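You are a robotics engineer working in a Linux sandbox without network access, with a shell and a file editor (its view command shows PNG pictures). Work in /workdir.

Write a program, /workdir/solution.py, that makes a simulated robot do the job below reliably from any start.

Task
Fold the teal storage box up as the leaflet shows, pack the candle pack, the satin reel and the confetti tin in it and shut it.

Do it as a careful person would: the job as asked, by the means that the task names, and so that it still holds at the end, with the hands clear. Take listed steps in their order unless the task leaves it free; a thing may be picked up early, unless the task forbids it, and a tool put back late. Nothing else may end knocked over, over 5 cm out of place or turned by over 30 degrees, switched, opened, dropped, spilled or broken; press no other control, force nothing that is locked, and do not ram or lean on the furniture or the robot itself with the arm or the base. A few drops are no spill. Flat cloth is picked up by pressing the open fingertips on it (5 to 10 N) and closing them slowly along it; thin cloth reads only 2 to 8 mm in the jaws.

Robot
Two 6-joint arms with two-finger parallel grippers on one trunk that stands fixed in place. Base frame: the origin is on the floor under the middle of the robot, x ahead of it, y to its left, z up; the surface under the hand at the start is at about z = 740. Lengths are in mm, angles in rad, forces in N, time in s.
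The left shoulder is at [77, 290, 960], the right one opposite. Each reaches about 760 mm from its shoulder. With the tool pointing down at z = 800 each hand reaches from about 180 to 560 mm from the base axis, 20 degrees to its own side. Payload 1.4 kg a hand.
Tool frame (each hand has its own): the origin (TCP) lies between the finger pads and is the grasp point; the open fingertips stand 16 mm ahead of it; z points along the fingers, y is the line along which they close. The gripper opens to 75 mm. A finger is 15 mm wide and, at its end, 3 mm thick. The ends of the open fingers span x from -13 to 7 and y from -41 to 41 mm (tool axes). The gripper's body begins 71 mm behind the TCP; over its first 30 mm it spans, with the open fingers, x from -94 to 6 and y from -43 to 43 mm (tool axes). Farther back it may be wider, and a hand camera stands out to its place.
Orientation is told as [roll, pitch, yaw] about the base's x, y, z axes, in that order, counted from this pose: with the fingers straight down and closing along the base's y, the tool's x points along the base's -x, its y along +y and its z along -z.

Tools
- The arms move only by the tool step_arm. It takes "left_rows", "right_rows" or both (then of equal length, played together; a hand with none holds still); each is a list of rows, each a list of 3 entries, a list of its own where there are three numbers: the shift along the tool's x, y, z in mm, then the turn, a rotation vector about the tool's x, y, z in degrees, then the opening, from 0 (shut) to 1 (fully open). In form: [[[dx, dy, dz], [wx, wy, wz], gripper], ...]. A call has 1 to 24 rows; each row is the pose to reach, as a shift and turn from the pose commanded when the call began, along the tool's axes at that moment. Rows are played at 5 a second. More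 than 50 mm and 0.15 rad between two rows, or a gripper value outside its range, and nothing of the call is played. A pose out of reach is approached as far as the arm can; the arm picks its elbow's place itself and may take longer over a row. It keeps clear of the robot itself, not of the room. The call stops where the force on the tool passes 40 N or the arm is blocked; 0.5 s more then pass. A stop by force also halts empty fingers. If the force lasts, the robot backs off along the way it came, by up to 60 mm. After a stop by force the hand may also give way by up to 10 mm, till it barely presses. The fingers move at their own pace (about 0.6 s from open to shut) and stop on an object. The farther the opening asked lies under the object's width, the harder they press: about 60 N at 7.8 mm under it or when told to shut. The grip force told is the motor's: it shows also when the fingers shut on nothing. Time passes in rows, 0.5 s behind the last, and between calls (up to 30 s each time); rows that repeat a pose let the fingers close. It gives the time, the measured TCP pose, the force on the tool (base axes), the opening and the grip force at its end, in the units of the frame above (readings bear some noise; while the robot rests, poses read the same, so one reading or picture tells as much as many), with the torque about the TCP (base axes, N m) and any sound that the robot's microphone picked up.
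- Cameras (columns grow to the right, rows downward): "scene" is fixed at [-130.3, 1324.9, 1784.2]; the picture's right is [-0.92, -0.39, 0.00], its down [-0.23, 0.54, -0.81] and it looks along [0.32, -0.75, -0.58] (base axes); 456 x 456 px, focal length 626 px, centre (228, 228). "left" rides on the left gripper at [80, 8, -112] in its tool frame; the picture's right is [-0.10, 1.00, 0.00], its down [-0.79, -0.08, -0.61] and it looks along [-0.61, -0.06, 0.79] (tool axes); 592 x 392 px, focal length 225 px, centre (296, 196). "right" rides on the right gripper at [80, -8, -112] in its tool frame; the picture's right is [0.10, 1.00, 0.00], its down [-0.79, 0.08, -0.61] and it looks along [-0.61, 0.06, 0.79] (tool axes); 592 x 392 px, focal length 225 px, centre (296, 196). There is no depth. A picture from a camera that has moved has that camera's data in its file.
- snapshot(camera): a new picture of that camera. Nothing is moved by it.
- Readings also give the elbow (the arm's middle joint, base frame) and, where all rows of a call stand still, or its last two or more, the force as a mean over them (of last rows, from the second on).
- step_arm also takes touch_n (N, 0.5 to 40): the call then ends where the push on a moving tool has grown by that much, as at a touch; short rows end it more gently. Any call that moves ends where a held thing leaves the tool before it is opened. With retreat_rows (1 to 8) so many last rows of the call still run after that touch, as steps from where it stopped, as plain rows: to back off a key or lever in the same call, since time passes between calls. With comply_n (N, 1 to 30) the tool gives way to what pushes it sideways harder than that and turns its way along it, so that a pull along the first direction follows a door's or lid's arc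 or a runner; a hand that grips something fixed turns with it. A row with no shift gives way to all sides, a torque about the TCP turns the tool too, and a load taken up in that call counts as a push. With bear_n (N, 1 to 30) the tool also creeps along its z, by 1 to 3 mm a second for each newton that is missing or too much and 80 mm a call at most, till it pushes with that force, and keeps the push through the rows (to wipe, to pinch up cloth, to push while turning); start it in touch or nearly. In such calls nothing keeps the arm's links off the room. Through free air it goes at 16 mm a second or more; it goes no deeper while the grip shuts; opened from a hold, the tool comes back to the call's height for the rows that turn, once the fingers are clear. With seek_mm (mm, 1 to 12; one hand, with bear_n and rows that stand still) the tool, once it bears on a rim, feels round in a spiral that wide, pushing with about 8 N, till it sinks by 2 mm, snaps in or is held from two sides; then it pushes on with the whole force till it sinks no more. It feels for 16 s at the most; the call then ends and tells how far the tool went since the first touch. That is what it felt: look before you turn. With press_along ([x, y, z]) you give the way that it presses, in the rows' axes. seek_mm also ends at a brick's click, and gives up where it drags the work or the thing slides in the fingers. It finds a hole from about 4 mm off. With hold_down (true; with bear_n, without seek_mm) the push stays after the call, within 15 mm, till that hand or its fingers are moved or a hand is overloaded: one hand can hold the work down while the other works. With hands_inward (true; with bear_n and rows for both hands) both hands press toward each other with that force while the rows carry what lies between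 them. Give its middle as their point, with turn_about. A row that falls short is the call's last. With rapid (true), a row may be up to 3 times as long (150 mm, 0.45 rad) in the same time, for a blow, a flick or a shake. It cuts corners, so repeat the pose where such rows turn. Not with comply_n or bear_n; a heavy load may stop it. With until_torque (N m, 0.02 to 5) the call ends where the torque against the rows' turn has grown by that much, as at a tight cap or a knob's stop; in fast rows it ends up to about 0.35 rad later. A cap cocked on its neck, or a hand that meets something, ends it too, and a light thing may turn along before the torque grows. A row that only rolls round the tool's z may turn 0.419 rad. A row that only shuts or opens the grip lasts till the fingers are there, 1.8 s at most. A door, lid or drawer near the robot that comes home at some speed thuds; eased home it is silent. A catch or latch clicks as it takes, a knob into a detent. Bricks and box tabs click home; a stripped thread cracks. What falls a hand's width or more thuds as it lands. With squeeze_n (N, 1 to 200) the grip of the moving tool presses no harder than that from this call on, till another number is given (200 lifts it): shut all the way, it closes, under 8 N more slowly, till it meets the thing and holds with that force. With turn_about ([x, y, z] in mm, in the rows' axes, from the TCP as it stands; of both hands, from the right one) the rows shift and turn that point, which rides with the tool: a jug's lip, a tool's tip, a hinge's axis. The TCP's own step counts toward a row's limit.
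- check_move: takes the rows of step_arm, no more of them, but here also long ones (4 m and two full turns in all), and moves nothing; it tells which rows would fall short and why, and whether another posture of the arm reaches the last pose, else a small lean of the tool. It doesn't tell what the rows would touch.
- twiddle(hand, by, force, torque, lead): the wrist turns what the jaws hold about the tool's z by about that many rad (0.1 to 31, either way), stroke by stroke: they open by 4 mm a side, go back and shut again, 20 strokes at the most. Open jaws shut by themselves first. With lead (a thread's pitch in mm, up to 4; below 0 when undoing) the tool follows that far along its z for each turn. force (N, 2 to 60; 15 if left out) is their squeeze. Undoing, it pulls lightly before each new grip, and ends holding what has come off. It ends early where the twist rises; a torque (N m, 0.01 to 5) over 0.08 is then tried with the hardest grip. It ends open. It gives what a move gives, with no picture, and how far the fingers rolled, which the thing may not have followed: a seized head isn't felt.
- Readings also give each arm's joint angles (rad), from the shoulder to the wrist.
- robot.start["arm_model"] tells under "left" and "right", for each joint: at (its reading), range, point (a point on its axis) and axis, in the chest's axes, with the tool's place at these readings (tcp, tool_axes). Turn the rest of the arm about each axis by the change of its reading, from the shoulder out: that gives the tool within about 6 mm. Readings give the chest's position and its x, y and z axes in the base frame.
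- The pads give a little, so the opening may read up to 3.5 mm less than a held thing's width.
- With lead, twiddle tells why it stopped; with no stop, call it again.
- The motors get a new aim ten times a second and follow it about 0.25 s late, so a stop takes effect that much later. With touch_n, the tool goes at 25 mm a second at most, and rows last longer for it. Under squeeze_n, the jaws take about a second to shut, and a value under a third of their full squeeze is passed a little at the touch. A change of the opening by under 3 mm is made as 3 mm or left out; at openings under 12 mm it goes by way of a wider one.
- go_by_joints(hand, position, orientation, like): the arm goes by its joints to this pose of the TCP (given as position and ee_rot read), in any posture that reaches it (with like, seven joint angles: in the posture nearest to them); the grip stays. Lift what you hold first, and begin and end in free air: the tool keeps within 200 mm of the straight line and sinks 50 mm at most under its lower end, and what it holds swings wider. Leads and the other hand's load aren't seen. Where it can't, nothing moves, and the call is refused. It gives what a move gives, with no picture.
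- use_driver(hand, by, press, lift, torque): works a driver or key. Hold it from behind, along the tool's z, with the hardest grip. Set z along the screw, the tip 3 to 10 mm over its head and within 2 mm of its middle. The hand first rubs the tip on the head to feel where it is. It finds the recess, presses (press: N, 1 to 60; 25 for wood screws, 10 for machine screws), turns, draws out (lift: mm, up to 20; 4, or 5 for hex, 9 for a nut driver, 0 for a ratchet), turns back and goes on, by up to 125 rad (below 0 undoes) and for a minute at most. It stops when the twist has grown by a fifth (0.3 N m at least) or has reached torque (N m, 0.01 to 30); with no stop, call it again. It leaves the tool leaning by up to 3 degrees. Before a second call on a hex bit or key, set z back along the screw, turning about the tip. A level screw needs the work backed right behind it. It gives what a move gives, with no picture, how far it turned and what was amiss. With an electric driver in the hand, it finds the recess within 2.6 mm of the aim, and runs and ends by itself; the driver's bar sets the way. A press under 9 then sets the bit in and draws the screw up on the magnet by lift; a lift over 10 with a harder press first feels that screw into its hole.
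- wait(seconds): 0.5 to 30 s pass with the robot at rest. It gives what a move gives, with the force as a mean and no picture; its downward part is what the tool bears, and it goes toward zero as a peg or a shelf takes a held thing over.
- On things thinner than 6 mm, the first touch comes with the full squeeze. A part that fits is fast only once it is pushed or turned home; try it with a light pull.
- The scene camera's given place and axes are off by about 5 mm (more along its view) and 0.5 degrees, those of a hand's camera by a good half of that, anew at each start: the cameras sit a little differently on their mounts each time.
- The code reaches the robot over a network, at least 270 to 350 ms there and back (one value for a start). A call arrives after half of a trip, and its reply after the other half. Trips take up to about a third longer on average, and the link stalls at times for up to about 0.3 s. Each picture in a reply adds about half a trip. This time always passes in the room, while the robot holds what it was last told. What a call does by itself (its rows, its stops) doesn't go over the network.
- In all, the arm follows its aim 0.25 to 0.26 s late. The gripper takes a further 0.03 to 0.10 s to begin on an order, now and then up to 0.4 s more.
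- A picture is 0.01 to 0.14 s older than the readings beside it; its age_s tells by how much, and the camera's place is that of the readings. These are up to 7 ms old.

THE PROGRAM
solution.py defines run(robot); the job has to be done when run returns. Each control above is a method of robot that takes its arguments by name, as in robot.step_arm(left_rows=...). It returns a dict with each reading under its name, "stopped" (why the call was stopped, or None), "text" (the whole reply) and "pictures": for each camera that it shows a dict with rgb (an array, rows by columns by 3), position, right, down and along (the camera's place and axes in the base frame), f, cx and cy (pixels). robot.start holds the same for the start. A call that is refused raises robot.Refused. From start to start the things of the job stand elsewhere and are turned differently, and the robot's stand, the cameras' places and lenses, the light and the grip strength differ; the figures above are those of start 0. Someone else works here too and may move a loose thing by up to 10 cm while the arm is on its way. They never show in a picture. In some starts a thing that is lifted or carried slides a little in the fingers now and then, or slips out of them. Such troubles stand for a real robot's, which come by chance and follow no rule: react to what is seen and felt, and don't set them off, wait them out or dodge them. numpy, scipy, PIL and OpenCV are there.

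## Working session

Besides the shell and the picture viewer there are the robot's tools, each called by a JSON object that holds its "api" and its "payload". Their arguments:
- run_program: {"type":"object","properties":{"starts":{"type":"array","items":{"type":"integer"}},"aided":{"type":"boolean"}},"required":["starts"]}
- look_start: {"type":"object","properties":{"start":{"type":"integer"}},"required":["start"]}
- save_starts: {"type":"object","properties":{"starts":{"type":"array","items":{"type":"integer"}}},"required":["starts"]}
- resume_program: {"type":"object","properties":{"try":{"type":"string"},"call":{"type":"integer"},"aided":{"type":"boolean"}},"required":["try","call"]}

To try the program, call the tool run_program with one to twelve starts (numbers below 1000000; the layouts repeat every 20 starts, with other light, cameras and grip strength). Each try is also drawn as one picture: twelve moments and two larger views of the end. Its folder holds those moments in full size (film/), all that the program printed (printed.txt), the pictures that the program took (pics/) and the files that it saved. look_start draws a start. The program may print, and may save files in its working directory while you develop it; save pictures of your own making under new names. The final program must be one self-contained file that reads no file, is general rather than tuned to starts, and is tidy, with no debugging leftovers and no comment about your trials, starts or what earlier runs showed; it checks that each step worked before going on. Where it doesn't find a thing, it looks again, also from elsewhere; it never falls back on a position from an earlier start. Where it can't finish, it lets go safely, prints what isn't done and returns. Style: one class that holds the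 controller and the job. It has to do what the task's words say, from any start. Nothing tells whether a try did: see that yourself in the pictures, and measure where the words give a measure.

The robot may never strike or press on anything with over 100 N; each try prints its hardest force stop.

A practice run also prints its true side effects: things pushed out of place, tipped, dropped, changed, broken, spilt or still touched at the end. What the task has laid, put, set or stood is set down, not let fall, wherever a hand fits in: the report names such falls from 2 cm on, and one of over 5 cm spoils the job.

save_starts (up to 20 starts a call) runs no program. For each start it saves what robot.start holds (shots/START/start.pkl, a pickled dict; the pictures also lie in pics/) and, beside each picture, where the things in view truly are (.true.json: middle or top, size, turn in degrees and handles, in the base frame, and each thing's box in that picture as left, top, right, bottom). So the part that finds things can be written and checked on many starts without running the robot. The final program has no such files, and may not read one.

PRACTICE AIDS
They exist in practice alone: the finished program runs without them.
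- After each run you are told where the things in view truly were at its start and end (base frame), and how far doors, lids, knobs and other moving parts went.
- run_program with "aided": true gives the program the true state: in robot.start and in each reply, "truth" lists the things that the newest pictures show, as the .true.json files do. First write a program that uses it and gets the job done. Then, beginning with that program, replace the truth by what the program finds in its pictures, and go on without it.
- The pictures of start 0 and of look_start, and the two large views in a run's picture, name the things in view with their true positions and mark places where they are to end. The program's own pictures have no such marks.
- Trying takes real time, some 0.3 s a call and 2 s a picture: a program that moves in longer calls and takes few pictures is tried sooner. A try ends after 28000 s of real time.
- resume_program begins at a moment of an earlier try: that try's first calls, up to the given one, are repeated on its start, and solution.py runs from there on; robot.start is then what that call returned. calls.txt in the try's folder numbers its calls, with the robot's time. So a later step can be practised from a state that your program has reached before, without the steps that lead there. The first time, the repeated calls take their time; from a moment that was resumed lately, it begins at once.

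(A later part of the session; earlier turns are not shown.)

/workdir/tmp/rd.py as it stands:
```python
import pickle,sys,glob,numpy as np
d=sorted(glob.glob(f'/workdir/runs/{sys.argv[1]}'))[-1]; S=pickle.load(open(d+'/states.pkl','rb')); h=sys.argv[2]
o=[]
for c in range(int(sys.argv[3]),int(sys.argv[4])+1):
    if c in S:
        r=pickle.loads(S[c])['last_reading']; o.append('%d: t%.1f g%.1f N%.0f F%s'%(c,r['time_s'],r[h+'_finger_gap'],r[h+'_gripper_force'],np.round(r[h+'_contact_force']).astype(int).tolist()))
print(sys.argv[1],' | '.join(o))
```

{"api": "run_program", "payload": {"starts": [2,3,4,5,6,7,8,9], "aided": true}}

```text
start 2: the program ran to its end; ended at 424 s after 238 calls; force stops 0; side effects: box left side is still touched; box left inner is still touched; picture: runs/084_start2/film.png
truly, at the start (base frame, mm): teal storage box middle [401.0, 171.0, 741.0], turned -90.0 degrees; candle pack middle [532.0, -176.0, 753.0], turned -81.0 degrees; teal storage box inside top [405.0, 171.0, 743.0], turned -90.0 degrees; satin reel middle [438.0, -186.0, 754.0], turned -94.0 degrees; confetti tin middle [358.0, -194.0, 754.0], turned -74.0 degrees; teal storage box front wall middle [314.0, 170.0, 741.0], turned to 0.0 degrees (shut 90.0, open 0.0); teal storage box right front ear middle [316.0, 55.0, 741.0], turned to -0.0 degrees (shut 90.0, open 0.0); teal storage box right outer wall middle [402.0, 47.0, 741.0], turned to -0.0 degrees (shut 90.0, open 0.0); teal storage box right wall top middle [402.0, 13.0, 741.0], turned to 0.0 degrees (shut 90.0, open 0.0); teal storage box left front ear middle [315.0, 285.0, 741.0], turned to -0.0 degrees (shut 90.0, open 0.0); teal storage box right inner wall middle [402.0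, -21.0, 741.0], turned to 0.0 degrees (shut 90.0, open 0.0); teal storage box back wall middle [488.0, 171.0, 741.0], turned to -0.0 degrees (shut 90.0, open 0.0); teal storage box right back ear middle [487.0, 56.0, 741.0], turned to 0.0 degrees (shut 90.0, open 0.0); teal storage box left outer wall middle [400.0, 295.0, 741.0], turned to -0.0 degrees (shut 90.0, open 0.0); parts tray middle [453.0, -184.0, 745.0], turned -84.0 degrees; teal storage box left wall top middle [400.0, 328.0, 741.0], turned to 0.0 degrees (shut 90.0, open 0.0)
truly, at the end (base frame, mm): teal storage box middle [396.0, 166.0, 741.0], turned -88.0 degrees; candle pack middle [532.0, -176.0, 753.0], turned -81.0 degrees; satin reel middle [438.0, -186.0, 754.0], turned -94.0 degrees; teal storage box left inner wall middle [393.0, 252.0, 774.0], turned to 100.2 degrees (shut 90.0, open 0.0); teal storage box left outer wall middle [393.0, 259.0, 772.0], turned to 90.2 degrees (shut 90.0, open 0.0); teal storage box right outer wall middle [399.0, 72.0, 772.0], turned to 89.6 degrees (shut 90.0, open 0.0); teal storage box right inner wall middle [399.0, 79.0, 774.0], turned to 99.5 degrees (shut 90.0, open 0.0); teal storage box right front ear middle [366.0, 75.0, 771.0], turned to 89.5 degrees (shut 90.0, open 0.0); teal storage box left front ear middle [361.0, 255.0, 771.0], turned to 89.7 degrees (shut 90.0, open 0.0); teal storage box right wall top middle [399.0, 76.0, 803.0], turned to 79.7 degrees (shut 90.0, open 0.0); teal storage box left wall top middle [393.0, 255.0, 803.0], turned to 80.2 degrees (shut 90.0, open 0.0); teal storage box right back ear middle [431.0, 77.0, 771.0], turned to 89.5 degrees (shut 90.0, open 0.0); teal storage box front wall middle [339.0, 164.0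, 772.0], turned to 88.7 degrees (shut 90.0, open 0.0); teal storage box right lid wing middle [458.0, 63.0, 858.0], turned to 0.2 degrees (shut 90.0, open 0.0); teal storage box left lid wing middle [452.0, 272.0, 858.0], turned to 0.1 degrees (shut 90.0, open 0.0); teal storage box back wall middle [453.0, 168.0, 772.0], turned to 88.6 degrees (shut 90.0, open 0.0)
truly, parts that move: teal storage box front wall turns from 90 (shut) to 0 (open) degrees: 0 at the start, 0 to 124 on the way, 88.7 at the end; teal storage box right front ear turns from 90 (shut) to 0 (open) degrees: -0 at the start, -0 to 159.6 on the way, 89.5 at the end; teal storage box right outer wall turns from 90 (shut) to 0 (open) degrees: -0 at the start, -0.1 to 90.4 on the way, 89.6 at the end; teal storage box right wall top turns from 90 (shut) to 0 (open) degrees: 0 at the start, -0.1 to 98.2 on the way, 79.7 at the end; teal storage box left front ear turns from 90 (shut) to 0 (open) degrees: -0 at the start, -0.4 to 163.9 on the way, 89.7 at the end; teal storage box right inner wall turns from 90 (shut) to 0 (open) degrees: 0 at the start, -0.1 to 106.1 on the way, 99.5 at the end; teal storage box back wall turns from 90 (shut) to 0 (open) degrees: -0 at the start, -0 to 92.3 on the way, 88.6 at the end; teal storage box right back ear turns from 90 (shut) to 0 (open) degrees: 0 at the start, -3.9 to 150.4 on the way, 89.5 at the end
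Trying to fold the left ears in: the back wall does not follow its ear

start 3: the program ran to its end; ended at 561 s after 314 calls; force stops 0; side effects: none; picture: runs/084_start3/film.png
truly, at the start (base frame, mm): teal storage box middle [381.0, 170.0, 741.0], turned -90.0 degrees; candle pack middle [518.0, -145.0, 753.0], turned -75.0 degrees; teal storage box inside top [385.0, 170.0, 743.0], turned -90.0 degrees; satin reel middle [425.0, -164.0, 754.0], turned -88.0 degrees; confetti tin middle [347.0, -181.0, 754.0], turned -68.0 degrees; teal storage box right inner wall middle [381.0, -21.0, 741.0], turned to 0.0 degrees (shut 90.0, open 0.0); teal storage box front wall middle [294.0, 170.0, 741.0], turned to 0.0 degrees (shut 90.0, open 0.0); parts tray middle [440.0, -161.0, 745.0], turned -78.0 degrees; teal storage box right wall top middle [381.0, 12.0, 741.0], turned to 0.0 degrees (shut 90.0, open 0.0); teal storage box right front ear middle [296.0, 55.0, 741.0], turned to -0.0 degrees (shut 90.0, open 0.0); teal storage box left front ear middle [295.0, 285.0, 741.0], turned to -0.0 degrees (shut 90.0, open 0.0); teal storage box right outer wall middle [381.0, 46.0, 741.0], turned to -0.0 degrees (shut 90.0, open 0.0); teal storage box left outer wall middle [381.0, 294.0, 741.0], turned to -0.0 degrees (shut 90.0, open 0.0); teal storage box back wall middle [468.0, 170.0, 741.0], turned to -0.0 degrees (shut 90.0, open 0.0); teal storage box left wall top middle [381.0, 328.0, 741.0], turned to 0.0 degrees (shut 90.0, open 0.0); teal storage box right back ear middle [467.0, 55.0, 741.0], turned to 0.0 degrees (shut 90.0, open 0.0)
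truly, at the end (base frame, mm): parts tray middle [440.0, -161.0, 745.0], turned -78.0 degrees; teal storage box left wall top middle [381.0, 141.0, 803.0], turned to 80.1 degrees (shut 90.0, open 0.0); teal storage box left outer wall middle [381.0, 144.0, 772.0], turned to 89.6 degrees (shut 90.0, open 0.0); teal storage box left inner wall middle [381.0, 137.0, 774.0], turned to 99.1 degrees (shut 90.0, open 0.0); teal storage box right wall top middle [387.0, -40.0, 803.0], turned to 79.5 degrees (shut 90.0, open 0.0); teal storage box right outer wall middle [387.0, -43.0, 772.0], turned to 89.6 degrees (shut 90.0, open 0.0); teal storage box right inner wall middle [387.0, -36.0, 774.0], turned to 99.7 degrees (shut 90.0, open 0.0); teal storage box right lid wing middle [387.0, -32.0, 778.0], turned to 89.0 degrees (shut 90.0, open 0.0); teal storage box lid middle [384.0, 50.0, 800.0], turned to 91.2 degrees (shut 90.0, open 0.0); teal storage box front wall middle [327.0, 48.0, 772.0], turned to 89.2 degrees (shut 90.0, open 0.0); teal storage box back wall middle [440.0, 52.0, 772.0], turned to 91.2 degrees (shut 90.0, open 0.0); dusting rag middle [779.0, -235.0, 752.0], its own corners [[701.0, -207.0, 745.0], [701.0, -272.0, 741.0], [839.0, -344.0, 741.0], [894.0, -219.0, 742.0]], 32% lying open; window rag middle [747.0, 475.0, 755.0], its own corners [[767.0, 506.0, 742.0], [808.0, 405.0, 775.0], [713.0, 375.0, 774.0], [669.0, 549.0, 744.0]], 37% lying open
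truly, parts that move: teal storage box right inner wall turns from 90 (shut) to 0 (open) degrees: 0 at the start, 0 to 110.5 on the way, 99.7 at the end; teal storage box front wall turns from 90 (shut) to 0 (open) degrees: 0 at the start, 0 to 124.2 on the way, 89.2 at the end; teal storage box right wall top turns from 90 (shut) to 0 (open) degrees: 0 at the start, 0 to 98.7 on the way, 79.5 at the end; teal storage box right front ear turns from 90 (shut) to 0 (open) degrees: -0 at the start, -0 to 157.7 on the way, 89.5 at the end; teal storage box left front ear turns from 90 (shut) to 0 (open) degrees: -0 at the start, -0.2 to 157.3 on the way, 89.5 at the end; teal storage box right outer wall turns from 90 (shut) to 0 (open) degrees: -0 at the start, -0.3 to 90.5 on the way, 89.6 at the end; teal storage box left outer wall turns from 90 (shut) to 0 (open) degrees: -0 at the start, -0 to 90.5 on the way, 89.6 at the end; teal storage box back wall turns from 90 (shut) to 0 (open) degrees: -0 at the start, -0.1 to 91.3 on the way, 91.2 at the end
The box is folded, packed and shut.

start 4: the program ran to its end; ended at 637 s after 352 calls; force stops 0; side effects: none; picture: runs/084_start4/film.png
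truly, at the start (base frame, mm): teal storage box middle [423.0, 131.0, 741.0], turned -117.0 degrees; candle pack middle [539.0, -184.0, 753.0], turned -81.0 degrees; teal storage box inside top [427.0, 129.0, 743.0], turned -117.0 degrees; satin reel middle [445.0, -193.0, 754.0], turned -94.0 degrees; confetti tin middle [365.0, -201.0, 754.0], turned -74.0 degrees; teal storage box right inner wall middle [335.0, -39.0, 741.0], turned to 0.0 degrees (shut 90.0, open 0.0); teal storage box right front ear middle [294.0, 68.0, 741.0], turned to -0.0 degrees (shut 90.0, open 0.0); teal storage box right wall top middle [351.0, -10.0, 741.0], turned to 0.0 degrees (shut 90.0, open 0.0); teal storage box front wall middle [346.0, 170.0, 741.0], turned to 0.0 degrees (shut 90.0, open 0.0); teal storage box right outer wall middle [366.0, 20.0, 741.0], turned to -0.0 degrees (shut 90.0, open 0.0); parts tray middle [460.0, -192.0, 745.0], turned -84.0 degrees; teal storage box right back ear middle [447.0, -11.0, 741.0], turned to 0.0 degrees (shut 90.0, open 0.0); teal storage box right lid wing middle [529.0, -42.0, 741.0], turned to 0.0 degrees (shut 90.0, open 0.0); teal storage box left front ear middle [400.0, 272.0, 741.0], turned to -0.0 degrees (shut 90.0, open 0.0); teal storage box back wall middle [501.0, 90.0, 741.0], turned to -0.0 degrees (shut 90.0, open 0.0); teal storage box left outer wall middle [480.0, 241.0, 741.0], turned to -0.0 degrees (shut 90.0, open 0.0)
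truly, at the end (base frame, mm): teal storage box middle [395.0, 47.0, 741.0], turned -90.0 degrees; parts tray middle [460.0, -192.0, 745.0], turned -84.0 degrees; teal storage box left wall top middle [395.0, 137.0, 803.0], turned to 80.4 degrees (shut 90.0, open 0.0); teal storage box left lid wing middle [392.0, 129.0, 788.0], turned to 88.8 degrees (shut 90.0, open 0.0); teal storage box left outer wall middle [394.0, 140.0, 772.0], turned to 89.6 degrees (shut 90.0, open 0.0); teal storage box right wall top middle [396.0, -44.0, 803.0], turned to 80.0 degrees (shut 90.0, open 0.0); teal storage box right outer wall middle [396.0, -47.0, 772.0], turned to 89.6 degrees (shut 90.0, open 0.0); teal storage box right lid wing middle [393.0, -36.0, 788.0], turned to 88.8 degrees (shut 90.0, open 0.0); teal storage box lid middle [397.0, 47.0, 810.0], turned to 81.2 degrees (shut 90.0, open 0.0); teal storage box tuck flap middle [342.0, 46.0, 791.0], turned to 97.0 degrees (shut 90.0, open 0.0); teal storage box front wall middle [338.0, 46.0, 772.0], turned to 89.1 degrees (shut 90.0, open 0.0); dusting rag middle [779.0, -235.0, 752.0], its own corners [[701.0, -207.0, 745.0], [701.0, -272.0, 741.0], [839.0, -344.0, 741.0], [894.0, -219.0, 742.0]], 32% lying open; window rag middle [747.0, 475.0, 755.0], its own corners [[767.0, 506.0, 742.0], [808.0, 405.0, 775.0], [713.0, 375.0, 774.0], [669.0, 549.0, 744.0]], 37% lying open
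truly, parts that move: teal storage box right inner wall turns from 90 (shut) to 0 (open) degrees: 0 at the start, -0.1 to 110.1 on the way, 99.2 at the end; teal storage box right front ear turns from 90 (shut) to 0 (open) degrees: -0 at the start, -0 to 159.9 on the way, 89.5 at the end; teal storage box right wall top turns from 90 (shut) to 0 (open) degrees: 0 at the start, -0.1 to 98.5 on the way, 80 at the end; teal storage box front wall turns from 90 (shut) to 0 (open) degrees: 0 at the start, 0 to 123.8 on the way, 89.1 at the end; teal storage box right outer wall turns from 90 (shut) to 0 (open) degrees: -0 at the start, -0.1 to 90.4 on the way, 89.6 at the end; teal storage box right back ear turns from 90 (shut) to 0 (open) degrees: 0 at the start, -3.4 to 127.6 on the way, 89.5 at the end; teal storage box right lid wing turns from 90 (shut) to 0 (open) degrees: 0 at the start, 0 to 114.2 on the way, 88.8 at the end; teal storage box left front ear turns from 90 (shut) to 0 (open) degrees: -0 at the start, -0.2 to 163.3 on the way, 89.5 at the end
Trying to shut the lid: the lid is not down

start 5: the program ran to its end; ended at 691 s after 352 calls; force stops 0; side effects: none; picture: runs/084_start5/film.png
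truly, at the start (base frame, mm): teal storage box middle [395.0, 164.0, 741.0], turned -108.0 degrees; candle pack middle [535.0, -164.0, 753.0], turned -86.0 degrees; teal storage box inside top [399.0, 162.0, 743.0], turned -108.0 degrees; satin reel middle [440.0, -166.0, 754.0], turned -99.0 degrees; confetti tin middle [360.0, -169.0, 754.0], turned -79.0 degrees; teal storage box front wall middle [313.0, 191.0, 741.0], turned to 0.0 degrees (shut 90.0, open 0.0); teal storage box left front ear middle [350.0, 300.0, 741.0], turned to -0.0 degrees (shut 90.0, open 0.0); teal storage box right front ear middle [278.0, 82.0, 741.0], turned to -0.0 degrees (shut 90.0, open 0.0); teal storage box left outer wall middle [434.0, 281.0, 741.0], turned to -0.0 degrees (shut 90.0, open 0.0); teal storage box right outer wall middle [356.0, 46.0, 741.0], turned to -0.0 degrees (shut 90.0, open 0.0); teal storage box back wall middle [478.0, 136.0, 741.0], turned to -0.0 degrees (shut 90.0, open 0.0); teal storage box left wall top middle [445.0, 314.0, 741.0], turned to 0.0 degrees (shut 90.0, open 0.0); teal storage box right wall top middle [346.0, 14.0, 741.0], turned to 0.0 degrees (shut 90.0, open 0.0); teal storage box left back ear middle [513.0, 246.0, 741.0], turned to 0.0 degrees (shut 90.0, open 0.0); teal storage box right back ear middle [440.0, 28.0, 741.0], turned to 0.0 degrees (shut 90.0, open 0.0); teal storage box left inner wall middle [456.0, 345.0, 741.0], turned to 0.0 degrees (shut 90.0, open 0.0)
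truly, at the end (base frame, mm): teal storage box middle [320.0, -15.0, 742.0], turned -86.0 degrees; candle pack middle [314.0, 14.0, 752.0], turned -85.0 degrees; teal storage box inside top [324.0, -15.0, 743.0], turned -86.0 degrees; satin reel middle [293.0, -58.0, 753.0], turned -95.0 degrees; confetti tin middle [346.0, -43.0, 753.0], turned -76.0 degrees; teal storage box right lid wing middle [343.0, -106.0, 845.0], turned to 62.6 degrees (shut 90.0, open 0.0); teal storage box right wall top middle [327.0, -105.0, 802.0], turned to 94.9 degrees (shut 90.0, open 0.0); teal storage box right outer wall middle [328.0, -108.0, 772.0], turned to 89.6 degrees (shut 90.0, open 0.0); teal storage box right inner wall middle [327.0, -101.0, 772.0], turned to 84.6 degrees (shut 90.0, open 0.0); parts tray middle [455.0, -169.0, 745.0], turned -87.0 degrees; teal storage box left lid wing middle [329.0, 78.0, 845.0], turned to 62.6 degrees (shut 90.0, open 0.0); teal storage box lid middle [354.0, -13.0, 852.0], turned to 25.1 degrees (shut 90.0, open 0.0); teal storage box tuck flap middle [305.0, -16.0, 906.0], turned to 57.9 degrees (shut 90.0, open 0.0); teal storage box left wall top middle [314.0, 75.0, 802.0], turned to 95.0 degrees (shut 90.0, open 0.0); teal storage box left outer wall middle [313.0, 78.0, 772.0], turned to 89.6 degrees (shut 90.0, open 0.0); teal storage box front wall middle [264.0, -19.0, 772.0], turned to 89.6 degrees (shut 90.0, open 0.0)
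truly, parts that move: teal storage box front wall turns from 90 (shut) to 0 (open) degrees: 0 at the start, 0 to 122 on the way, 89.6 at the end; teal storage box left front ear turns from 90 (shut) to 0 (open) degrees: -0 at the start, -0.4 to 160.4 on the way, 89.5 at the end; teal storage box right front ear turns from 90 (shut) to 0 (open) degrees: -0 at the start, -0 to 158.8 on the way, 89.5 at the end; teal storage box left outer wall turns from 90 (shut) to 0 (open) degrees: -0 at the start, -0 to 90.5 on the way, 89.6 at the end; teal storage box right outer wall turns from 90 (shut) to 0 (open) degrees: -0 at the start, -0 to 90.4 on the way, 89.6 at the end; teal storage box back wall turns from 90 (shut) to 0 (open) degrees: -0 at the start, -0 to 91.3 on the way, 89.9 at the end; teal storage box left wall top turns from 90 (shut) to 0 (open) degrees: 0 at the start, -0.1 to 97.3 on the way, 95 at the end; teal storage box right wall top turns from 90 (shut) to 0 (open) degrees: 0 at the start, -0.1 to 95.3 on the way, 94.9 at the end
Trying to put the tuck in: the box has shifted

start 6: the program ran to its end; ended at 623 s after 338 calls; force stops 0; side effects: none; picture: runs/084_start6/film.png
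truly, at the start (base frame, mm): teal storage box middle [392.0, 119.0, 741.0], turned -91.0 degrees; candle pack middle [538.0, -184.0, 753.0], turned -86.0 degrees; teal storage box inside top [396.0, 119.0, 743.0], turned -91.0 degrees; satin reel middle [443.0, -185.0, 754.0], turned -99.0 degrees; confetti tin middle [363.0, -186.0, 754.0], turned -79.0 degrees; teal storage box front wall middle [305.0, 121.0, 741.0], turned to 0.0 degrees (shut 90.0, open 0.0); teal storage box right front ear middle [304.0, 6.0, 741.0], turned to -0.0 degrees (shut 90.0, open 0.0); teal storage box right inner wall middle [389.0, -72.0, 741.0], turned to 0.0 degrees (shut 90.0, open 0.0); teal storage box right wall top middle [389.0, -39.0, 741.0], turned to 0.0 degrees (shut 90.0, open 0.0); teal storage box right outer wall middle [390.0, -5.0, 741.0], turned to -0.0 degrees (shut 90.0, open 0.0); parts tray middle [458.0, -185.0, 745.0], turned -89.0 degrees; teal storage box left front ear middle [308.0, 235.0, 741.0], turned to -0.0 degrees (shut 90.0, open 0.0); teal storage box left outer wall middle [393.0, 243.0, 741.0], turned to -0.0 degrees (shut 90.0, open 0.0); teal storage box right back ear middle [475.0, 3.0, 741.0], turned to 0.0 degrees (shut 90.0, open 0.0); teal storage box back wall middle [479.0, 118.0, 741.0], turned to -0.0 degrees (shut 90.0, open 0.0); teal storage box left wall top middle [394.0, 277.0, 741.0], turned to 0.0 degrees (shut 90.0, open 0.0)
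truly, at the end (base frame, mm): teal storage box middle [406.0, 54.0, 741.0], turned -91.0 degrees; candle pack middle [402.0, 82.0, 752.0], turned -91.0 degrees; parts tray middle [458.0, -185.0, 745.0], turned -89.0 degrees; teal storage box left wall top middle [408.0, 144.0, 803.0], turned to 79.5 degrees (shut 90.0, open 0.0); teal storage box left lid wing middle [406.0, 136.0, 788.0], turned to 88.8 degrees (shut 90.0, open 0.0); teal storage box left outer wall middle [408.0, 147.0, 772.0], turned to 89.6 degrees (shut 90.0, open 0.0); teal storage box right wall top middle [404.0, -36.0, 803.0], turned to 79.8 degrees (shut 90.0, open 0.0); teal storage box right outer wall middle [404.0, -39.0, 772.0], turned to 89.6 degrees (shut 90.0, open 0.0); teal storage box right lid wing middle [403.0, -28.0, 788.0], turned to 88.8 degrees (shut 90.0, open 0.0); teal storage box lid middle [408.0, 54.0, 810.0], turned to 82.0 degrees (shut 90.0, open 0.0); teal storage box tuck flap middle [353.0, 55.0, 791.0], turned to 96.1 degrees (shut 90.0, open 0.0); teal storage box front wall middle [349.0, 55.0, 772.0], turned to 89.3 degrees (shut 90.0, open 0.0); dusting rag middle [779.0, -235.0, 752.0], its own corners [[701.0, -207.0, 745.0], [701.0, -271.0, 741.0], [839.0, -343.0, 741.0], [894.0, -218.0, 742.0]], 32% lying open; window rag middle [747.0, 475.0, 755.0], its own corners [[767.0, 506.0, 742.0], [808.0, 405.0, 775.0], [713.0, 376.0, 774.0], [669.0, 550.0, 744.0]], 37% lying open
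truly, parts that move: teal storage box front wall turns from 90 (shut) to 0 (open) degrees: 0 at the start, 0 to 123.5 on the way, 89.3 at the end; teal storage box right front ear turns from 90 (shut) to 0 (open) degrees: -0 at the start, -0 to 159.6 on the way, 89.5 at the end; teal storage box right inner wall turns from 90 (shut) to 0 (open) degrees: 0 at the start, 0 to 111.2 on the way, 99.5 at the end; teal storage box right wall top turns from 90 (shut) to 0 (open) degrees: 0 at the start, -0.1 to 89 on the way, 79.8 at the end; teal storage box right outer wall turns from 90 (shut) to 0 (open) degrees: -0 at the start, -0.4 to 90.4 on the way, 89.6 at the end; teal storage box left front ear turns from 90 (shut) to 0 (open) degrees: -0 at the start, -0.4 to 164.3 on the way, 89.5 at the end; teal storage box left outer wall turns from 90 (shut) to 0 (open) degrees: -0 at the start, -0 to 90.6 on the way, 89.6 at the end; teal storage box right back ear turns from 90 (shut) to 0 (open) degrees: 0 at the start, -3.4 to 148.7 on the way, 89.5 at the end
Trying to shut the lid: the lid is not down

start 7: the program ran to its end; ended at 331 s after 170 calls; force stops 1, the hardest at 40 N; side effects: box right front ear is still touched; box right back ear is still touched; box left side is still touched; box left inner is still touched; picture: runs/084_start7/film.png
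truly, at the start (base frame, mm): teal storage box middle [406.0, 146.0, 741.0], turned -119.0 degrees; candle pack middle [536.0, -181.0, 753.0], turned -71.0 degrees; teal storage box inside top [410.0, 144.0, 743.0], turned -119.0 degrees; satin reel middle [445.0, -207.0, 754.0], turned -84.0 degrees; confetti tin middle [368.0, -230.0, 754.0], turned -64.0 degrees; teal storage box right front ear middle [276.0, 86.0, 741.0], turned to -0.0 degrees (shut 90.0, open 0.0); teal storage box front wall middle [330.0, 188.0, 741.0], turned to 0.0 degrees (shut 90.0, open 0.0); teal storage box right outer wall middle [347.0, 37.0, 741.0], turned to -0.0 degrees (shut 90.0, open 0.0); teal storage box right wall top middle [331.0, 8.0, 741.0], turned to 0.0 degrees (shut 90.0, open 0.0); parts tray middle [459.0, -203.0, 745.0], turned -74.0 degrees; teal storage box right inner wall middle [315.0, -22.0, 741.0], turned to 0.0 degrees (shut 90.0, open 0.0); teal storage box right back ear middle [427.0, 4.0, 741.0], turned to 0.0 degrees (shut 90.0, open 0.0); teal storage box back wall middle [483.0, 105.0, 741.0], turned to -0.0 degrees (shut 90.0, open 0.0); teal storage box left front ear middle [386.0, 288.0, 741.0], turned to -0.0 degrees (shut 90.0, open 0.0); teal storage box left outer wall middle [466.0, 255.0, 741.0], turned to -0.0 degrees (shut 90.0, open 0.0); teal storage box right lid wing middle [509.0, -28.0, 741.0], turned to 0.0 degrees (shut 90.0, open 0.0)
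truly, at the end (base frame, mm): teal storage box middle [392.0, 154.0, 741.0], turned -91.0 degrees; candle pack middle [536.0, -181.0, 753.0], turned -71.0 degrees; satin reel middle [445.0, -207.0, 754.0], turned -84.0 degrees; confetti tin middle [368.0, -230.0, 754.0], turned -64.0 degrees; teal storage box left inner wall middle [394.0, 233.0, 774.0], turned to 82.3 degrees (shut 90.0, open 0.0); teal storage box left outer wall middle [395.0, 247.0, 772.0], turned to 89.7 degrees (shut 90.0, open 0.0); teal storage box left front ear middle [362.0, 244.0, 771.0], turned to 90.9 degrees (shut 90.0, open 0.0); teal storage box left wall top middle [395.0, 244.0, 803.0], turned to 83.5 degrees (shut 90.0, open 0.0); teal storage box right front ear middle [358.0, 66.0, 771.0], turned to 93.2 degrees (shut 90.0, open 0.0); teal storage box right back ear middle [422.0, 65.0, 771.0], turned to 92.9 degrees (shut 90.0, open 0.0); teal storage box right outer wall middle [389.0, 30.0, 742.0], turned to 0.8 degrees (shut 90.0, open 0.0); teal storage box left back ear middle [426.0, 243.0, 771.0], turned to 91.1 degrees (shut 90.0, open 0.0); teal storage box right wall top middle [388.0, -4.0, 742.0], turned to 0.3 degrees (shut 90.0, open 0.0); teal storage box front wall middle [335.0, 155.0, 772.0], turned to 88.4 degrees (shut 90.0, open 0.0); teal storage box back wall middle [449.0, 153.0, 772.0], turned to 89.4 degrees (shut 90.0, open 0.0); teal storage box right inner wall middle [387.0, -37.0, 743.0], turned to 0.0 degrees (shut 90.0, open 0.0)
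truly, parts that move: teal storage box right front ear turns from 90 (shut) to 0 (open) degrees: -0 at the start, -0 to 159 on the way, 93.2 at the end; teal storage box front wall turns from 90 (shut) to 0 (open) degrees: 0 at the start, 0 to 120.1 on the way, 88.4 at the end; teal storage box right outer wall turns from 90 (shut) to 0 (open) degrees: -0 at the start, -0 to 10.5 on the way, 0.8 at the end; teal storage box right wall top turns from 90 (shut) to 0 (open) degrees: 0 at the start, -0.1 to 0.4 on the way, 0.3 at the end; teal storage box right inner wall turns from 90 (shut) to 0 (open) degrees: 0 at the start, -0.1 to 0.1 on the way, 0 at the end; teal storage box right back ear turns from 90 (shut) to 0 (open) degrees: 0 at the start, -4.3 to 156.4 on the way, 92.9 at the end; teal storage box back wall turns from 90 (shut) to 0 (open) degrees: -0 at the start, -0.1 to 89.4 on the way, 89.4 at the end; teal storage box left front ear turns from 90 (shut) to 0 (open) degrees: -0 at the start, -0.6 to 159.6 on the way, 90.9 at the end
Trying to raise the front wall: a move fell short: stopped in row 3 (left hand): the force on the tool passed its limit at 40 N (the readings are from after the stop); the commanded pose is now the measured one

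start 8: the program ran to its end; ended at 707 s after 381 calls; force stops 0; side effects: none; picture: runs/084_start8/film.png
truly, at the start (base frame, mm): teal storage box middle [431.0, 136.0, 741.0], turned -61.0 degrees; candle pack middle [523.0, -178.0, 753.0], turned -77.0 degrees; teal storage box inside top [434.0, 138.0, 743.0], turned -61.0 degrees; satin reel middle [430.0, -194.0, 754.0], turned -90.0 degrees; confetti tin middle [351.0, -208.0, 754.0], turned -70.0 degrees; teal storage box front wall middle [355.0, 94.0, 741.0], turned to 0.0 degrees (shut 90.0, open 0.0); teal storage box left front ear middle [300.0, 195.0, 741.0], turned to -0.0 degrees (shut 90.0, open 0.0); parts tray middle [444.0, -192.0, 745.0], turned -80.0 degrees; teal storage box left outer wall middle [370.0, 245.0, 741.0], turned to -0.0 degrees (shut 90.0, open 0.0); teal storage box right front ear middle [412.0, -6.0, 741.0], turned to -0.0 degrees (shut 90.0, open 0.0); teal storage box left wall top middle [354.0, 274.0, 741.0], turned to 0.0 degrees (shut 90.0, open 0.0); teal storage box left inner wall middle [338.0, 303.0, 741.0], turned to 0.0 degrees (shut 90.0, open 0.0); teal storage box right outer wall middle [491.0, 28.0, 741.0], turned to -0.0 degrees (shut 90.0, open 0.0); teal storage box back wall middle [507.0, 179.0, 741.0], turned to -0.0 degrees (shut 90.0, open 0.0); teal storage box left back ear middle [450.0, 278.0, 741.0], turned to 0.0 degrees (shut 90.0, open 0.0); teal storage box right wall top middle [507.0, -2.0, 741.0], turned to 0.0 degrees (shut 90.0, open 0.0)
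truly, at the end (base frame, mm): teal storage box middle [385.0, 45.0, 741.0], turned -89.0 degrees; parts tray middle [444.0, -192.0, 745.0], turned -80.0 degrees; teal storage box left wall top middle [383.0, 135.0, 803.0], turned to 79.8 degrees (shut 90.0, open 0.0); teal storage box left lid wing middle [381.0, 127.0, 788.0], turned to 88.8 degrees (shut 90.0, open 0.0); teal storage box left outer wall middle [383.0, 139.0, 772.0], turned to 89.6 degrees (shut 90.0, open 0.0); teal storage box right wall top middle [386.0, -45.0, 803.0], turned to 79.9 degrees (shut 90.0, open 0.0); teal storage box right outer wall middle [386.0, -48.0, 772.0], turned to 89.6 degrees (shut 90.0, open 0.0); teal storage box right lid wing middle [384.0, -37.0, 788.0], turned to 88.8 degrees (shut 90.0, open 0.0); teal storage box lid middle [386.0, 45.0, 810.0], turned to 81.3 degrees (shut 90.0, open 0.0); teal storage box tuck flap middle [331.0, 44.0, 791.0], turned to 96.9 degrees (shut 90.0, open 0.0); teal storage box front wall middle [328.0, 44.0, 772.0], turned to 89.0 degrees (shut 90.0, open 0.0); dusting rag middle [779.0, -235.0, 752.0], its own corners [[701.0, -207.0, 745.0], [701.0, -272.0, 741.0], [839.0, -344.0, 741.0], [894.0, -219.0, 742.0]], 32% lying open
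truly, parts that move: teal storage box front wall turns from 90 (shut) to 0 (open) degrees: 0 at the start, 0 to 124.8 on the way, 89 at the end; teal storage box left front ear turns from 90 (shut) to 0 (open) degrees: -0 at the start, -0.3 to 160.1 on the way, 89.5 at the end; teal storage box left outer wall turns from 90 (shut) to 0 (open) degrees: -0 at the start, -0 to 90.5 on the way, 89.6 at the end; teal storage box right front ear turns from 90 (shut) to 0 (open) degrees: -0 at the start, -0 to 157.9 on the way, 89.5 at the end; teal storage box left wall top turns from 90 (shut) to 0 (open) degrees: 0 at the start, -0.1 to 98.7 on the way, 79.8 at the end; teal storage box left inner wall turns from 90 (shut) to 0 (open) degrees: 0 at the start, -0.1 to 108.6 on the way, 99.4 at the end; teal storage box right outer wall turns from 90 (shut) to 0 (open) degrees: -0 at the start, -0.7 to 90.4 on the way, 89.6 at the end; teal storage box back wall turns from 90 (shut) to 0 (open) degrees: -0 at the start, -0 to 91.4 on the way, 90.7 at the end
Trying to fold the left ears in: the back wall does not follow its ear

start 9: the program ran to its end; ended at 568 s after 311 calls; force stops 0; side effects: none; picture: runs/084_start9/film.png
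truly, at the start (base frame, mm): teal storage box middle [374.0, 166.0, 741.0], turned -97.0 degrees; candle pack middle [523.0, -197.0, 753.0], turned -84.0 degrees; teal storage box inside top [378.0, 166.0, 743.0], turned -97.0 degrees; satin reel middle [428.0, -203.0, 754.0], turned -97.0 degrees; confetti tin middle [348.0, -208.0, 754.0], turned -77.0 degrees; teal storage box front wall middle [288.0, 178.0, 741.0], turned to 0.0 degrees (shut 90.0, open 0.0); teal storage box right front ear middle [274.0, 64.0, 741.0], turned to -0.0 degrees (shut 90.0, open 0.0); teal storage box right outer wall middle [358.0, 43.0, 741.0], turned to -0.0 degrees (shut 90.0, open 0.0); teal storage box right wall top middle [353.0, 10.0, 741.0], turned to 0.0 degrees (shut 90.0, open 0.0); teal storage box back wall middle [460.0, 155.0, 741.0], turned to -0.0 degrees (shut 90.0, open 0.0); teal storage box right inner wall middle [349.0, -23.0, 741.0], turned to 0.0 degrees (shut 90.0, open 0.0); teal storage box right back ear middle [444.0, 41.0, 741.0], turned to 0.0 degrees (shut 90.0, open 0.0); teal storage box left front ear middle [304.0, 292.0, 741.0], turned to -0.0 degrees (shut 90.0, open 0.0); teal storage box left outer wall middle [390.0, 289.0, 741.0], turned to -0.0 degrees (shut 90.0, open 0.0); teal storage box left wall top middle [394.0, 323.0, 741.0], turned to 0.0 degrees (shut 90.0, open 0.0); teal storage box left back ear middle [474.0, 269.0, 741.0], turned to 0.0 degrees (shut 90.0, open 0.0)
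truly, at the end (base frame, mm): parts tray middle [443.0, -202.0, 745.0], turned -87.0 degrees; teal storage box left wall top middle [387.0, 138.0, 803.0], turned to 79.6 degrees (shut 90.0, open 0.0); teal storage box left outer wall middle [387.0, 142.0, 772.0], turned to 89.6 degrees (shut 90.0, open 0.0); teal storage box left inner wall middle [387.0, 135.0, 774.0], turned to 99.6 degrees (shut 90.0, open 0.0); teal storage box right wall top middle [381.0, -42.0, 803.0], turned to 79.9 degrees (shut 90.0, open 0.0); teal storage box right outer wall middle [381.0, -45.0, 772.0], turned to 89.6 degrees (shut 90.0, open 0.0); teal storage box right inner wall middle [381.0, -38.0, 774.0], turned to 99.3 degrees (shut 90.0, open 0.0); teal storage box lid middle [384.0, 48.0, 801.0], turned to 90.8 degrees (shut 90.0, open 0.0); teal storage box front wall middle [327.0, 50.0, 772.0], turned to 89.1 degrees (shut 90.0, open 0.0); dusting rag middle [779.0, -235.0, 752.0], its own corners [[701.0, -207.0, 745.0], [701.0, -271.0, 741.0], [839.0, -343.0, 741.0], [894.0, -218.0, 742.0]], 32% lying open; window rag middle [747.0, 475.0, 755.0], its own corners [[767.0, 506.0, 742.0], [808.0, 405.0, 775.0], [713.0, 376.0, 774.0], [669.0, 550.0, 744.0]], 37% lying open
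truly, parts that move: teal storage box front wall turns from 90 (shut) to 0 (open) degrees: 0 at the start, 0 to 123.7 on the way, 89.1 at the end; teal storage box right front ear turns from 90 (shut) to 0 (open) degrees: -0 at the start, -0 to 158.7 on the way, 89.5 at the end; teal storage box right outer wall turns from 90 (shut) to 0 (open) degrees: -0 at the start, -0 to 90.4 on the way, 89.6 at the end; teal storage box right wall top turns from 90 (shut) to 0 (open) degrees: 0 at the start, -0.1 to 98.5 on the way, 79.9 at the end; teal storage box back wall turns from 90 (shut) to 0 (open) degrees: -0 at the start, -0 to 91.3 on the way, 91.3 at the end; teal storage box right inner wall turns from 90 (shut) to 0 (open) degrees: 0 at the start, 0 to 110.7 on the way, 99.3 at the end; teal storage box right back ear turns from 90 (shut) to 0 (open) degrees: 0 at the start, -3.8 to 157.7 on the way, 89.5 at the end; teal storage box left front ear turns from 90 (shut) to 0 (open) degrees: -0 at the start, -0.2 to 162.5 on the way, 89.5 at the end
The box is folded, packed and shut.
```

```bash
cd /workdir && ./S 0 | grep -v MOVED
```

```text
084_start2: [0][12][50][80][97][191][213] roll and lock the right wall
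[135] FAIL the back wall does not follow its ear ['fold_left_ears', 'hold_ears', 'draw_ear_down']
[238] FAIL a move fell short: out of reach ['close_right', 'roll_side', '_ls', 'lock_side', 'let_go', 'move', 'move', 'play', 'play', 'step', 'step']
[238] end 423.8 cpu 23
084_start3: [0][12][39][69][86][129][151][180][187][212][236][259][286][295][305] shut the lid
[314] FINISHED
[314] end 559.8 cpu 29
084_start4: [0][12][48][84][101][153][175][204][211][234][255][280][307][316][326] shut the lid
[335] FAIL the lid is not down ['press_lid']
[352] FAIL the lid is not down ['press_lid']
[352] end 635.4 cpu 35
084_start5: [0][12][66][102][119][161][182][211][218][239][263][288][315][324] put the tuck in
[334] FAIL the box has shifted ['tuck_in', 'look']
[352] FAIL the box has shifted ['tuck_in', 'look']
[352] end 689.7 cpu 39
084_start6: [0][12][40][70][87][129][151][181][188][214][238][265][292][301][312] shut the lid
[321] FAIL the lid is not down ['press_lid']
[338] FAIL the lid is not down ['press_lid']
[338] end 622.2 cpu 37
084_start7: [0][12][60][96][113][155] roll and lock the left wall
[44] !! ['stops so far: 1, the hardest at 40 N', 'stopped in row 3 (left hand): the force on the tool passed its limit at 40 N (the readings are from after the ']
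[44] FAIL a move fell short: stopped in row 3 (left hand): the force on the tool passed its limit at 40 N (the readings are from after the stop); the commanded pose is now the measured one ['raise_fro
[170] FAIL the left wall did not roll over the ears ['close_left', 'roll_side', '_ls', 'lock_side']
[170] end 330.3 cpu 17
084_start8: [0][12][50][80][97][191][213][242][249][275][299][326][353][362][372] shut the lid
[133] FAIL the back wall does not follow its ear ['fold_left_ears', 'hold_ears', 'draw_ear_down']
[381] FAIL the lid is not down ['press_lid']
[381] end 706.0 cpu 38
084_start9: [0][12][41][71][88][132][154][183][190][212][232][256][283][292][302] shut the lid
[311] FINISHED
[311] end 567.0 cpu 28
```

```bash
cd /workdir && for s in 2 8 3; do echo == $s; sed -n '/STEP fold the left/,/FAIL\|fold_left_ears/p' runs/084_start$s/log.txt | sed -n '6,$p' | sed -E 's/ box .*\) / /; s/ +/ /g; s/creep //; s/draw_ear_down //; s/hold_ears //' | tr '\n' ';' | cut -c1-1500; echo; done; grep -h ROLLED runs/084*/log.txt | cut -c1-125
```

```text
== 2
[104] LOOK l64/147 r182/237 m2 Rbe=93(T88);[105] r 93,10,19 off 2,-2,-4 g22.1;[106] r 92,9,19 off 1,-3,-4 g2.6;[107] jaws r 92,9,19 off 1,-3,-4 g2.6;[108] r 92,9,18 off 1,-1,2 g2.6;[109] r 89,9,17 off -2,1,8 g2.9;[110] r 92,7,12 off -3,1,9 g2.9;[111] r 91,8,12 off -4,2,10 g2.9;[112] r 91,8,12 off -6,3,11 g3.1;[113] r 91,8,12 off -7,5,11 g3.1;[115] LOOK l49/132 r159/182 m1 B=85 Rfe=90 Rbe=93;[116] r 90,7,11 off -7,4,13 g3.1;[117] r 91,7,11 off -7,4,14 g3.1;[118] r 90,7,11 off -7,4,15 g3.1;[119] r 90,7,11 off -7,4,15 g3.1;[120] r 90,7,10 off -6,4,16 g3.1;[122] LOOK l53/132 r154/180 m2 F=86(T88);[123] r 90,7,11 off -7,4,17 g3.1;[124] r 91,6,6 off -6,3,14 g3.1;[125] r 92,6,7 off -4,2,11 g2.9;[126] r 92,5,6 off -2,1,8 g2.9;[127] r 93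,6,7 off 1,-1,6 g2.9;[128] r 91,6,6 off 2,-2,3 g2.9;[129] r 92,6,8 off 3,-2,2 g2.9;[130] r 91,6,7 off 5,-4,-0 g2.9;[132] LOOK l62/135 r142/164 m3 B=91;[133] r 93,6,9 off 6,-3,-1 g3.1;[135] LOOK l54/135 r111/166 m3 B=90(T92);[135] FAIL the back wall does not follow its ear ['fold_left_ears', 'hold_ears', 'draw_ear_down'];

== 8
[104] LOOK l69/130 r169/214 m3 Rbe=92(T87);[105] r 93,10,22 off 2,-2,-1 g22.1;[106] r 91,9,21 off 0,-3,-2 g2.6;[107] jaws r 91,9,21 off 0,-3,-2 g2.6;[108] r 90,9,20 off -1,-0,5 g2.6;[109] r 89,9,18 off -4,1,9 g2.9;[110] r 91,8,14 off -4,2,10 g2.9;[112] LOOK l55/122 r162/188 m2 Rbe=92;[113] r 89,7,14 off -5,3,12 g3.1;[114] r 88,7,15 off -7,3,14 g3.1;[115] r 92,6,10 off -5,2,11 g2.9;[116] r 92,6,10 off -4,1,9 g2.9;[117] r 92,6,10 off -2,0,7 g2.9;[118] r 92,6,10 off 0,-1,4 g2.9;[119] r 92,6,10 off 2,-1,2 g2.9;[120] r 91,5,11 off 3,-3,-0 g2.9;[122] LOOK l49/119 r146/169 m2 B=90 Rfe=88(T91);[123] r 91,5,12 off 4,-3,-1 g2.9;[124] r 91,5,11 off 4,-3,-2 g2.9;[125] r 92,5,12 off 5,-4,-2 g2.9;[127] LOOK l48/121 r114/181 m3 Rfe=88(T91);[128] r 92,5,12 off 6,-3,-4 g2.9;[129] r 92,4,13 off 6,-4,-5 g2.9;[130] r 92,4,13 off 6,-5,-6 g2.9;[131] r 93,5,13 off 7,-4,-7 g2.9;[133] LOOK l52/120 r107/183 m3 Rfe=88(T91);[133] FAIL the back wall does not follow its ear ['fold_left_ears', 'hold_ears', 'draw_ear_down'];

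== 3
[93] LOOK l37/130 r157/204 m3 Rbe=92(T81);[94] r 94,11,20 off 3,-1,-3 g22.0;[95] r 93,9,20 off 2,-3,-3 g2.8;[96] jaws r 93,9,20 off 2,-3,-3 g2.8;[97] r 92,9,19 off 1,-1,3 g2.8;[98] r 91,8,17 off -1,0,6 g2.8;[99] r 91,8,15 off -3,1,9 g2.9;[100] r 92,8,13 off -4,2,9 g2.9;[102] LOOK l26/130 r148/165 m3 B=84 Rfe=89 Rbe=92;[103] r 90,8,13 off -4,2,12 g2.9;[104] r 91,7,12 off -5,2,12 g2.9;[105] r 91,8,11 off -5,2,13 g2.9;[107] LOOK l24/130 r135/157 m3 F=86(T88);[108] r 90,8,13 off -1,-0,2 g2.2;[109] r 90,5,11 off -0,-2,-2 g2.2;[110] let_go l -74,-64,72 off 1,-2,1 g39.6;[111] l -190,-31,118 off 0,-1,-2 g39.6;[113] LOOK l128/215 r145/163 m3 F=88 Rbe=89;[114] fold_left_ears l -209,49,91 off 1,-1,1 g0.0;

[204] ROLLED o90.0 t69.9 i110.2 edge x87.2 z2.8 F87.4 Lfe89.5 Lbe89.5 l -89,-2,26 off 1,2,5 g8.3 tilt -0.8 yaw -0.1 N57
[233] ROLLED o89.8 t74.1 i106.1 edge x87.2 z2.4 F87.5 Rfe89.5 Rbe89.5 r 91,-1,27 off 1,3,6 g8.6 tilt 0.0 yaw 0.2 N56
[142] ROLLED o89.9 t72.1 i108.1 edge x87.2 z2.6 F88.6 Lfe89.5 Lbe89.5 l -90,-3,27 off 0,1,6 g8.5 tilt -0.4 yaw -0.3 N57
[171] ROLLED o90.0 t69.6 i110.5 edge x87.2 z2.9 F88.7 Rfe89.6 Rbe89.6 r 89,-2,27 off -1,2,6 g8.4 tilt 0.3 yaw 0.3 N56
[166] ROLLED o90.0 t68.7 i111.3 edge x87.2 z3.0 F89.6 Lfe89.6 Lbe89.6 l -90,-1,25 off 0,3,4 g8.4 tilt -0.3 yaw -0.1 N51
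[195] ROLLED o90.0 t70.0 i110.1 edge x87.2 z2.8 F89.6 Rfe89.6 Rbe89.6 r 91,-2,28 off 1,2,7 g8.5 tilt -0.1 yaw -0.0 N51
[174] ROLLED o89.8 t74.4 i105.8 edge x87.2 z2.4 F88.4 Lfe89.5 Lbe89.5 l -90,-1,23 off 0,3,2 g8.5 tilt -0.3 yaw -0.0 N55
[202] ROLLED o90.0 t68.6 i111.4 edge x87.2 z3.0 F88.5 Rfe89.6 Rbe89.6 r 89,-1,27 off -1,3,6 g8.8 tilt 0.4 yaw 0.2 N17
[142] ROLLED o90.0 t69.5 i110.5 edge x87.1 z2.9 F88.3 Lfe89.6 Lbe89.6 l -90,-1,25 off 0,3,4 g8.5 tilt -0.4 yaw -0.2 N56
[172] ROLLED o90.0 t68.8 i111.2 edge x87.2 z3.0 F88.4 Rfe89.6 Rbe89.6 r 89,-1,24 off -1,3,3 g8.5 tilt 0.1 yaw 0.2 N56
[168] ROLLED o89.4 t86.3 i78.6 edge x70.6 z3.3 F88.4 B89.4 Lfe90.9 Lbe91.1 l -85,-5,26 off 5,-1,5 g18.8 tilt -2.2 yaw -0.4 N4
[204] ROLLED o89.9 t71.6 i108.6 edge x87.3 z2.7 F87.1 Lfe89.5 Lbe89.5 l -89,-3,25 off 1,1,4 g8.6 tilt -1.0 yaw -0.5 N57
[233] ROLLED o89.9 t70.6 i109.5 edge x87.2 z2.8 F86.8 Rfe89.5 Rbe89.5 r 90,-2,29 off -0,2,8 g8.6 tilt 0.6 yaw -0.1 N57
[145] ROLLED o89.9 t71.0 i109.1 edge x87.2 z2.7 F89.7 Lfe89.5 Lbe89.5 l -89,-1,26 off 1,3,5 g8.6 tilt -0.5 yaw -0.4 N51
[174] ROLLED o90.0 t69.3 i110.7 edge x87.1 z2.9 F89.7 Rfe89.6 Rbe89.6 r 90,-1,30 off -0,3,9 g8.2 tilt 0.3 yaw 0.2 N51
```

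```bash
cd /workdir && tail -7 runs/084_start7/log.txt | cut -c1-150; python3 tmp/rd.py 084_start7 left 164 170;  echo; tail -7 runs/084_start2/log.txt | cut -c1-250; echo; sed -n '/STEP put the wings/,/FAIL/p' runs/084_start5/log.txt | cut -c1-190; grep -h "SPOT candle" runs/084*/log.txt | awk 'NR%3==1' | sed 's/.*satin/satin/' | cut -c1-100
```

```text
[166]   roll_side l -85,-5,26 off 5,-1,5 g18.8
[168] ROLLED o89.4 t86.3 i78.6 edge x70.6 z3.3 F88.4 B89.4 Lfe90.9 Lbe91.1 l -85,-5,26 off 5,-1,5 g18.8 tilt -2.2 yaw -0.4 N46
[169] !! ['stops so far: 1, the hardest at 40 N']
[170] !! ['stops so far: 1, the hardest at 40 N']
[170] jaws l -85,-5,26 off 5,-1,5 g18.2
[170] FAIL the left wall did not roll over the ears ['close_left', 'roll_side', '_ls', 'lock_side']
[170] end 330.3 cpu 17
084_start7 164: t319.6 g69.0 N0 F[1, 5, -1] | 165: t324.7 g22.8 N10 F[-2, 1, 11] | 166: t326.8 g18.8 N46 F[-3, 2, 9] | 167: t326.8 g18.8 N46 F[-3, 2, 9] | 168: t326.8 g18.8 N46 F[-3, 2, 9] | 169: t329.1 g18.2 N44 F[-2, 2, 9] | 170: t330.3 g18.2 N42 F[-1, 2, 10]

[235]   lock_side r 92,-0,27 off 1,1,0 g9.1
[236]   lock_side r 93,-3,25 off 0,-2,-2 g10.4
[237] !! ['heard: click, click']
[237]   lock_side r 95,-4,25 off 0,-3,-2 g14.0
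[238] !! ['right hand out of reach, approached as far as the arm can: row 1 (row 1: the arm would meet the other arm; sho']
[238] FAIL a move fell short: out of reach ['close_right', 'roll_side', '_ls', 'lock_side', 'let_go', 'move', 'move', 'play', 'play', 'step', 'step']
[238] end 423.8 cpu 23

[315] STEP put the wings in
[316]   enter_wings l -123,59,145 off -0,0,3 g50.1 | r 122,56,142 off 1,-2,-0 g50.1
[318] enter_wings LOOK l134/180 r133/181 m6  box 407,51 y-90 (-4+1-0 y+0)
[319]   enter_wings l -78,44,136 off -6,0,-6 g37.1 | r 79,46,136 off 7,2,-6 g37.1
[320]   enter_wings l -78,-19,78 off -3,-5,-8 g29.4 | r 79,-18,77 off 4,-4,-9 g29.4
[321]   enter_wings l -95,-18,82 off -1,-4,-4 g32.2 | r 95,-17,80 off 1,-4,-7 g29.6
[322]   enter_wings l -124,-9,92 off 0,0,1 g50.1 | r 124,-9,91 off -0,0,-0 g50.1
[324] enter_wings LOOK l79/108 r84/114 m3  box 402,51 y-90 (-6+1-0 y-0) lid=47? Rw=88 Lw=88
[324] STEP put the tuck in
[325]   tuck_in l 0,74,43 off 0,-3,1 g0.0 | r 13,-45,188 off 3,-2,-4 g65.1
[327] tuck_in LOOK l97/122 r42/45 m19  box 400,52 y-90 (-4+0-0 y-0) B=88(T91) lid=46(T42)
[329]   tuck_in l 0,65,39 off 0,4,-3 g0.0 | r 3,-8,121 off -7,42,39 g49.5
[330]   tuck_in l -1,77,43 off -1,-0,1 g0.0 | r 6,-44,142 off -4,9,4 g49.0
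[331]   tuck_in l -120,74,77 off -0,-3,-5 g0.0
[332]   home l -239,-35,135 off 1,-1,0 g75.0 | r 275,-31,129 off -0,-0,-1 g74.8
[334] tuck_in LOOK l70/92 r78/155 m0 MOVED 58 box 342,52 y-89 (-5-1-0 y+0) B=88? lid=25? tuck=102? Rw=88(T63) Lw=87(T63)
[334] FAIL the box has shifted ['tuck_in', 'look']
satin  [ 37.5 -26.7  13.4] y-88 t0 confet [25.5 29.6 13.4] y-68 t0
satin  [ 35.5 -29.6  13.4] y-94 t0 confet [25.5 29.6 13.4] y-71 t0
satin  [ 35.5 -29.6  13.4] y-94 t0 confet [25.5 29.6 13.4] y-71 t0
satin  [ 37.  -29.   13.4] y-99 t0 confet [24.  29.  13.4] y-77 t0
satin  [ 37.  -31.   13.4] y-98 t0 confet [26.  28.  13.4] y-78 t0
satin  [ 35.6 -31.4  13.4] y-90 t0 confet [25.5 27.4 13.4] y-71 t0
satin  [ 36.  -27.   13.4] y-97 t0 confet [26.  31.  13.4] y-77 t0
```

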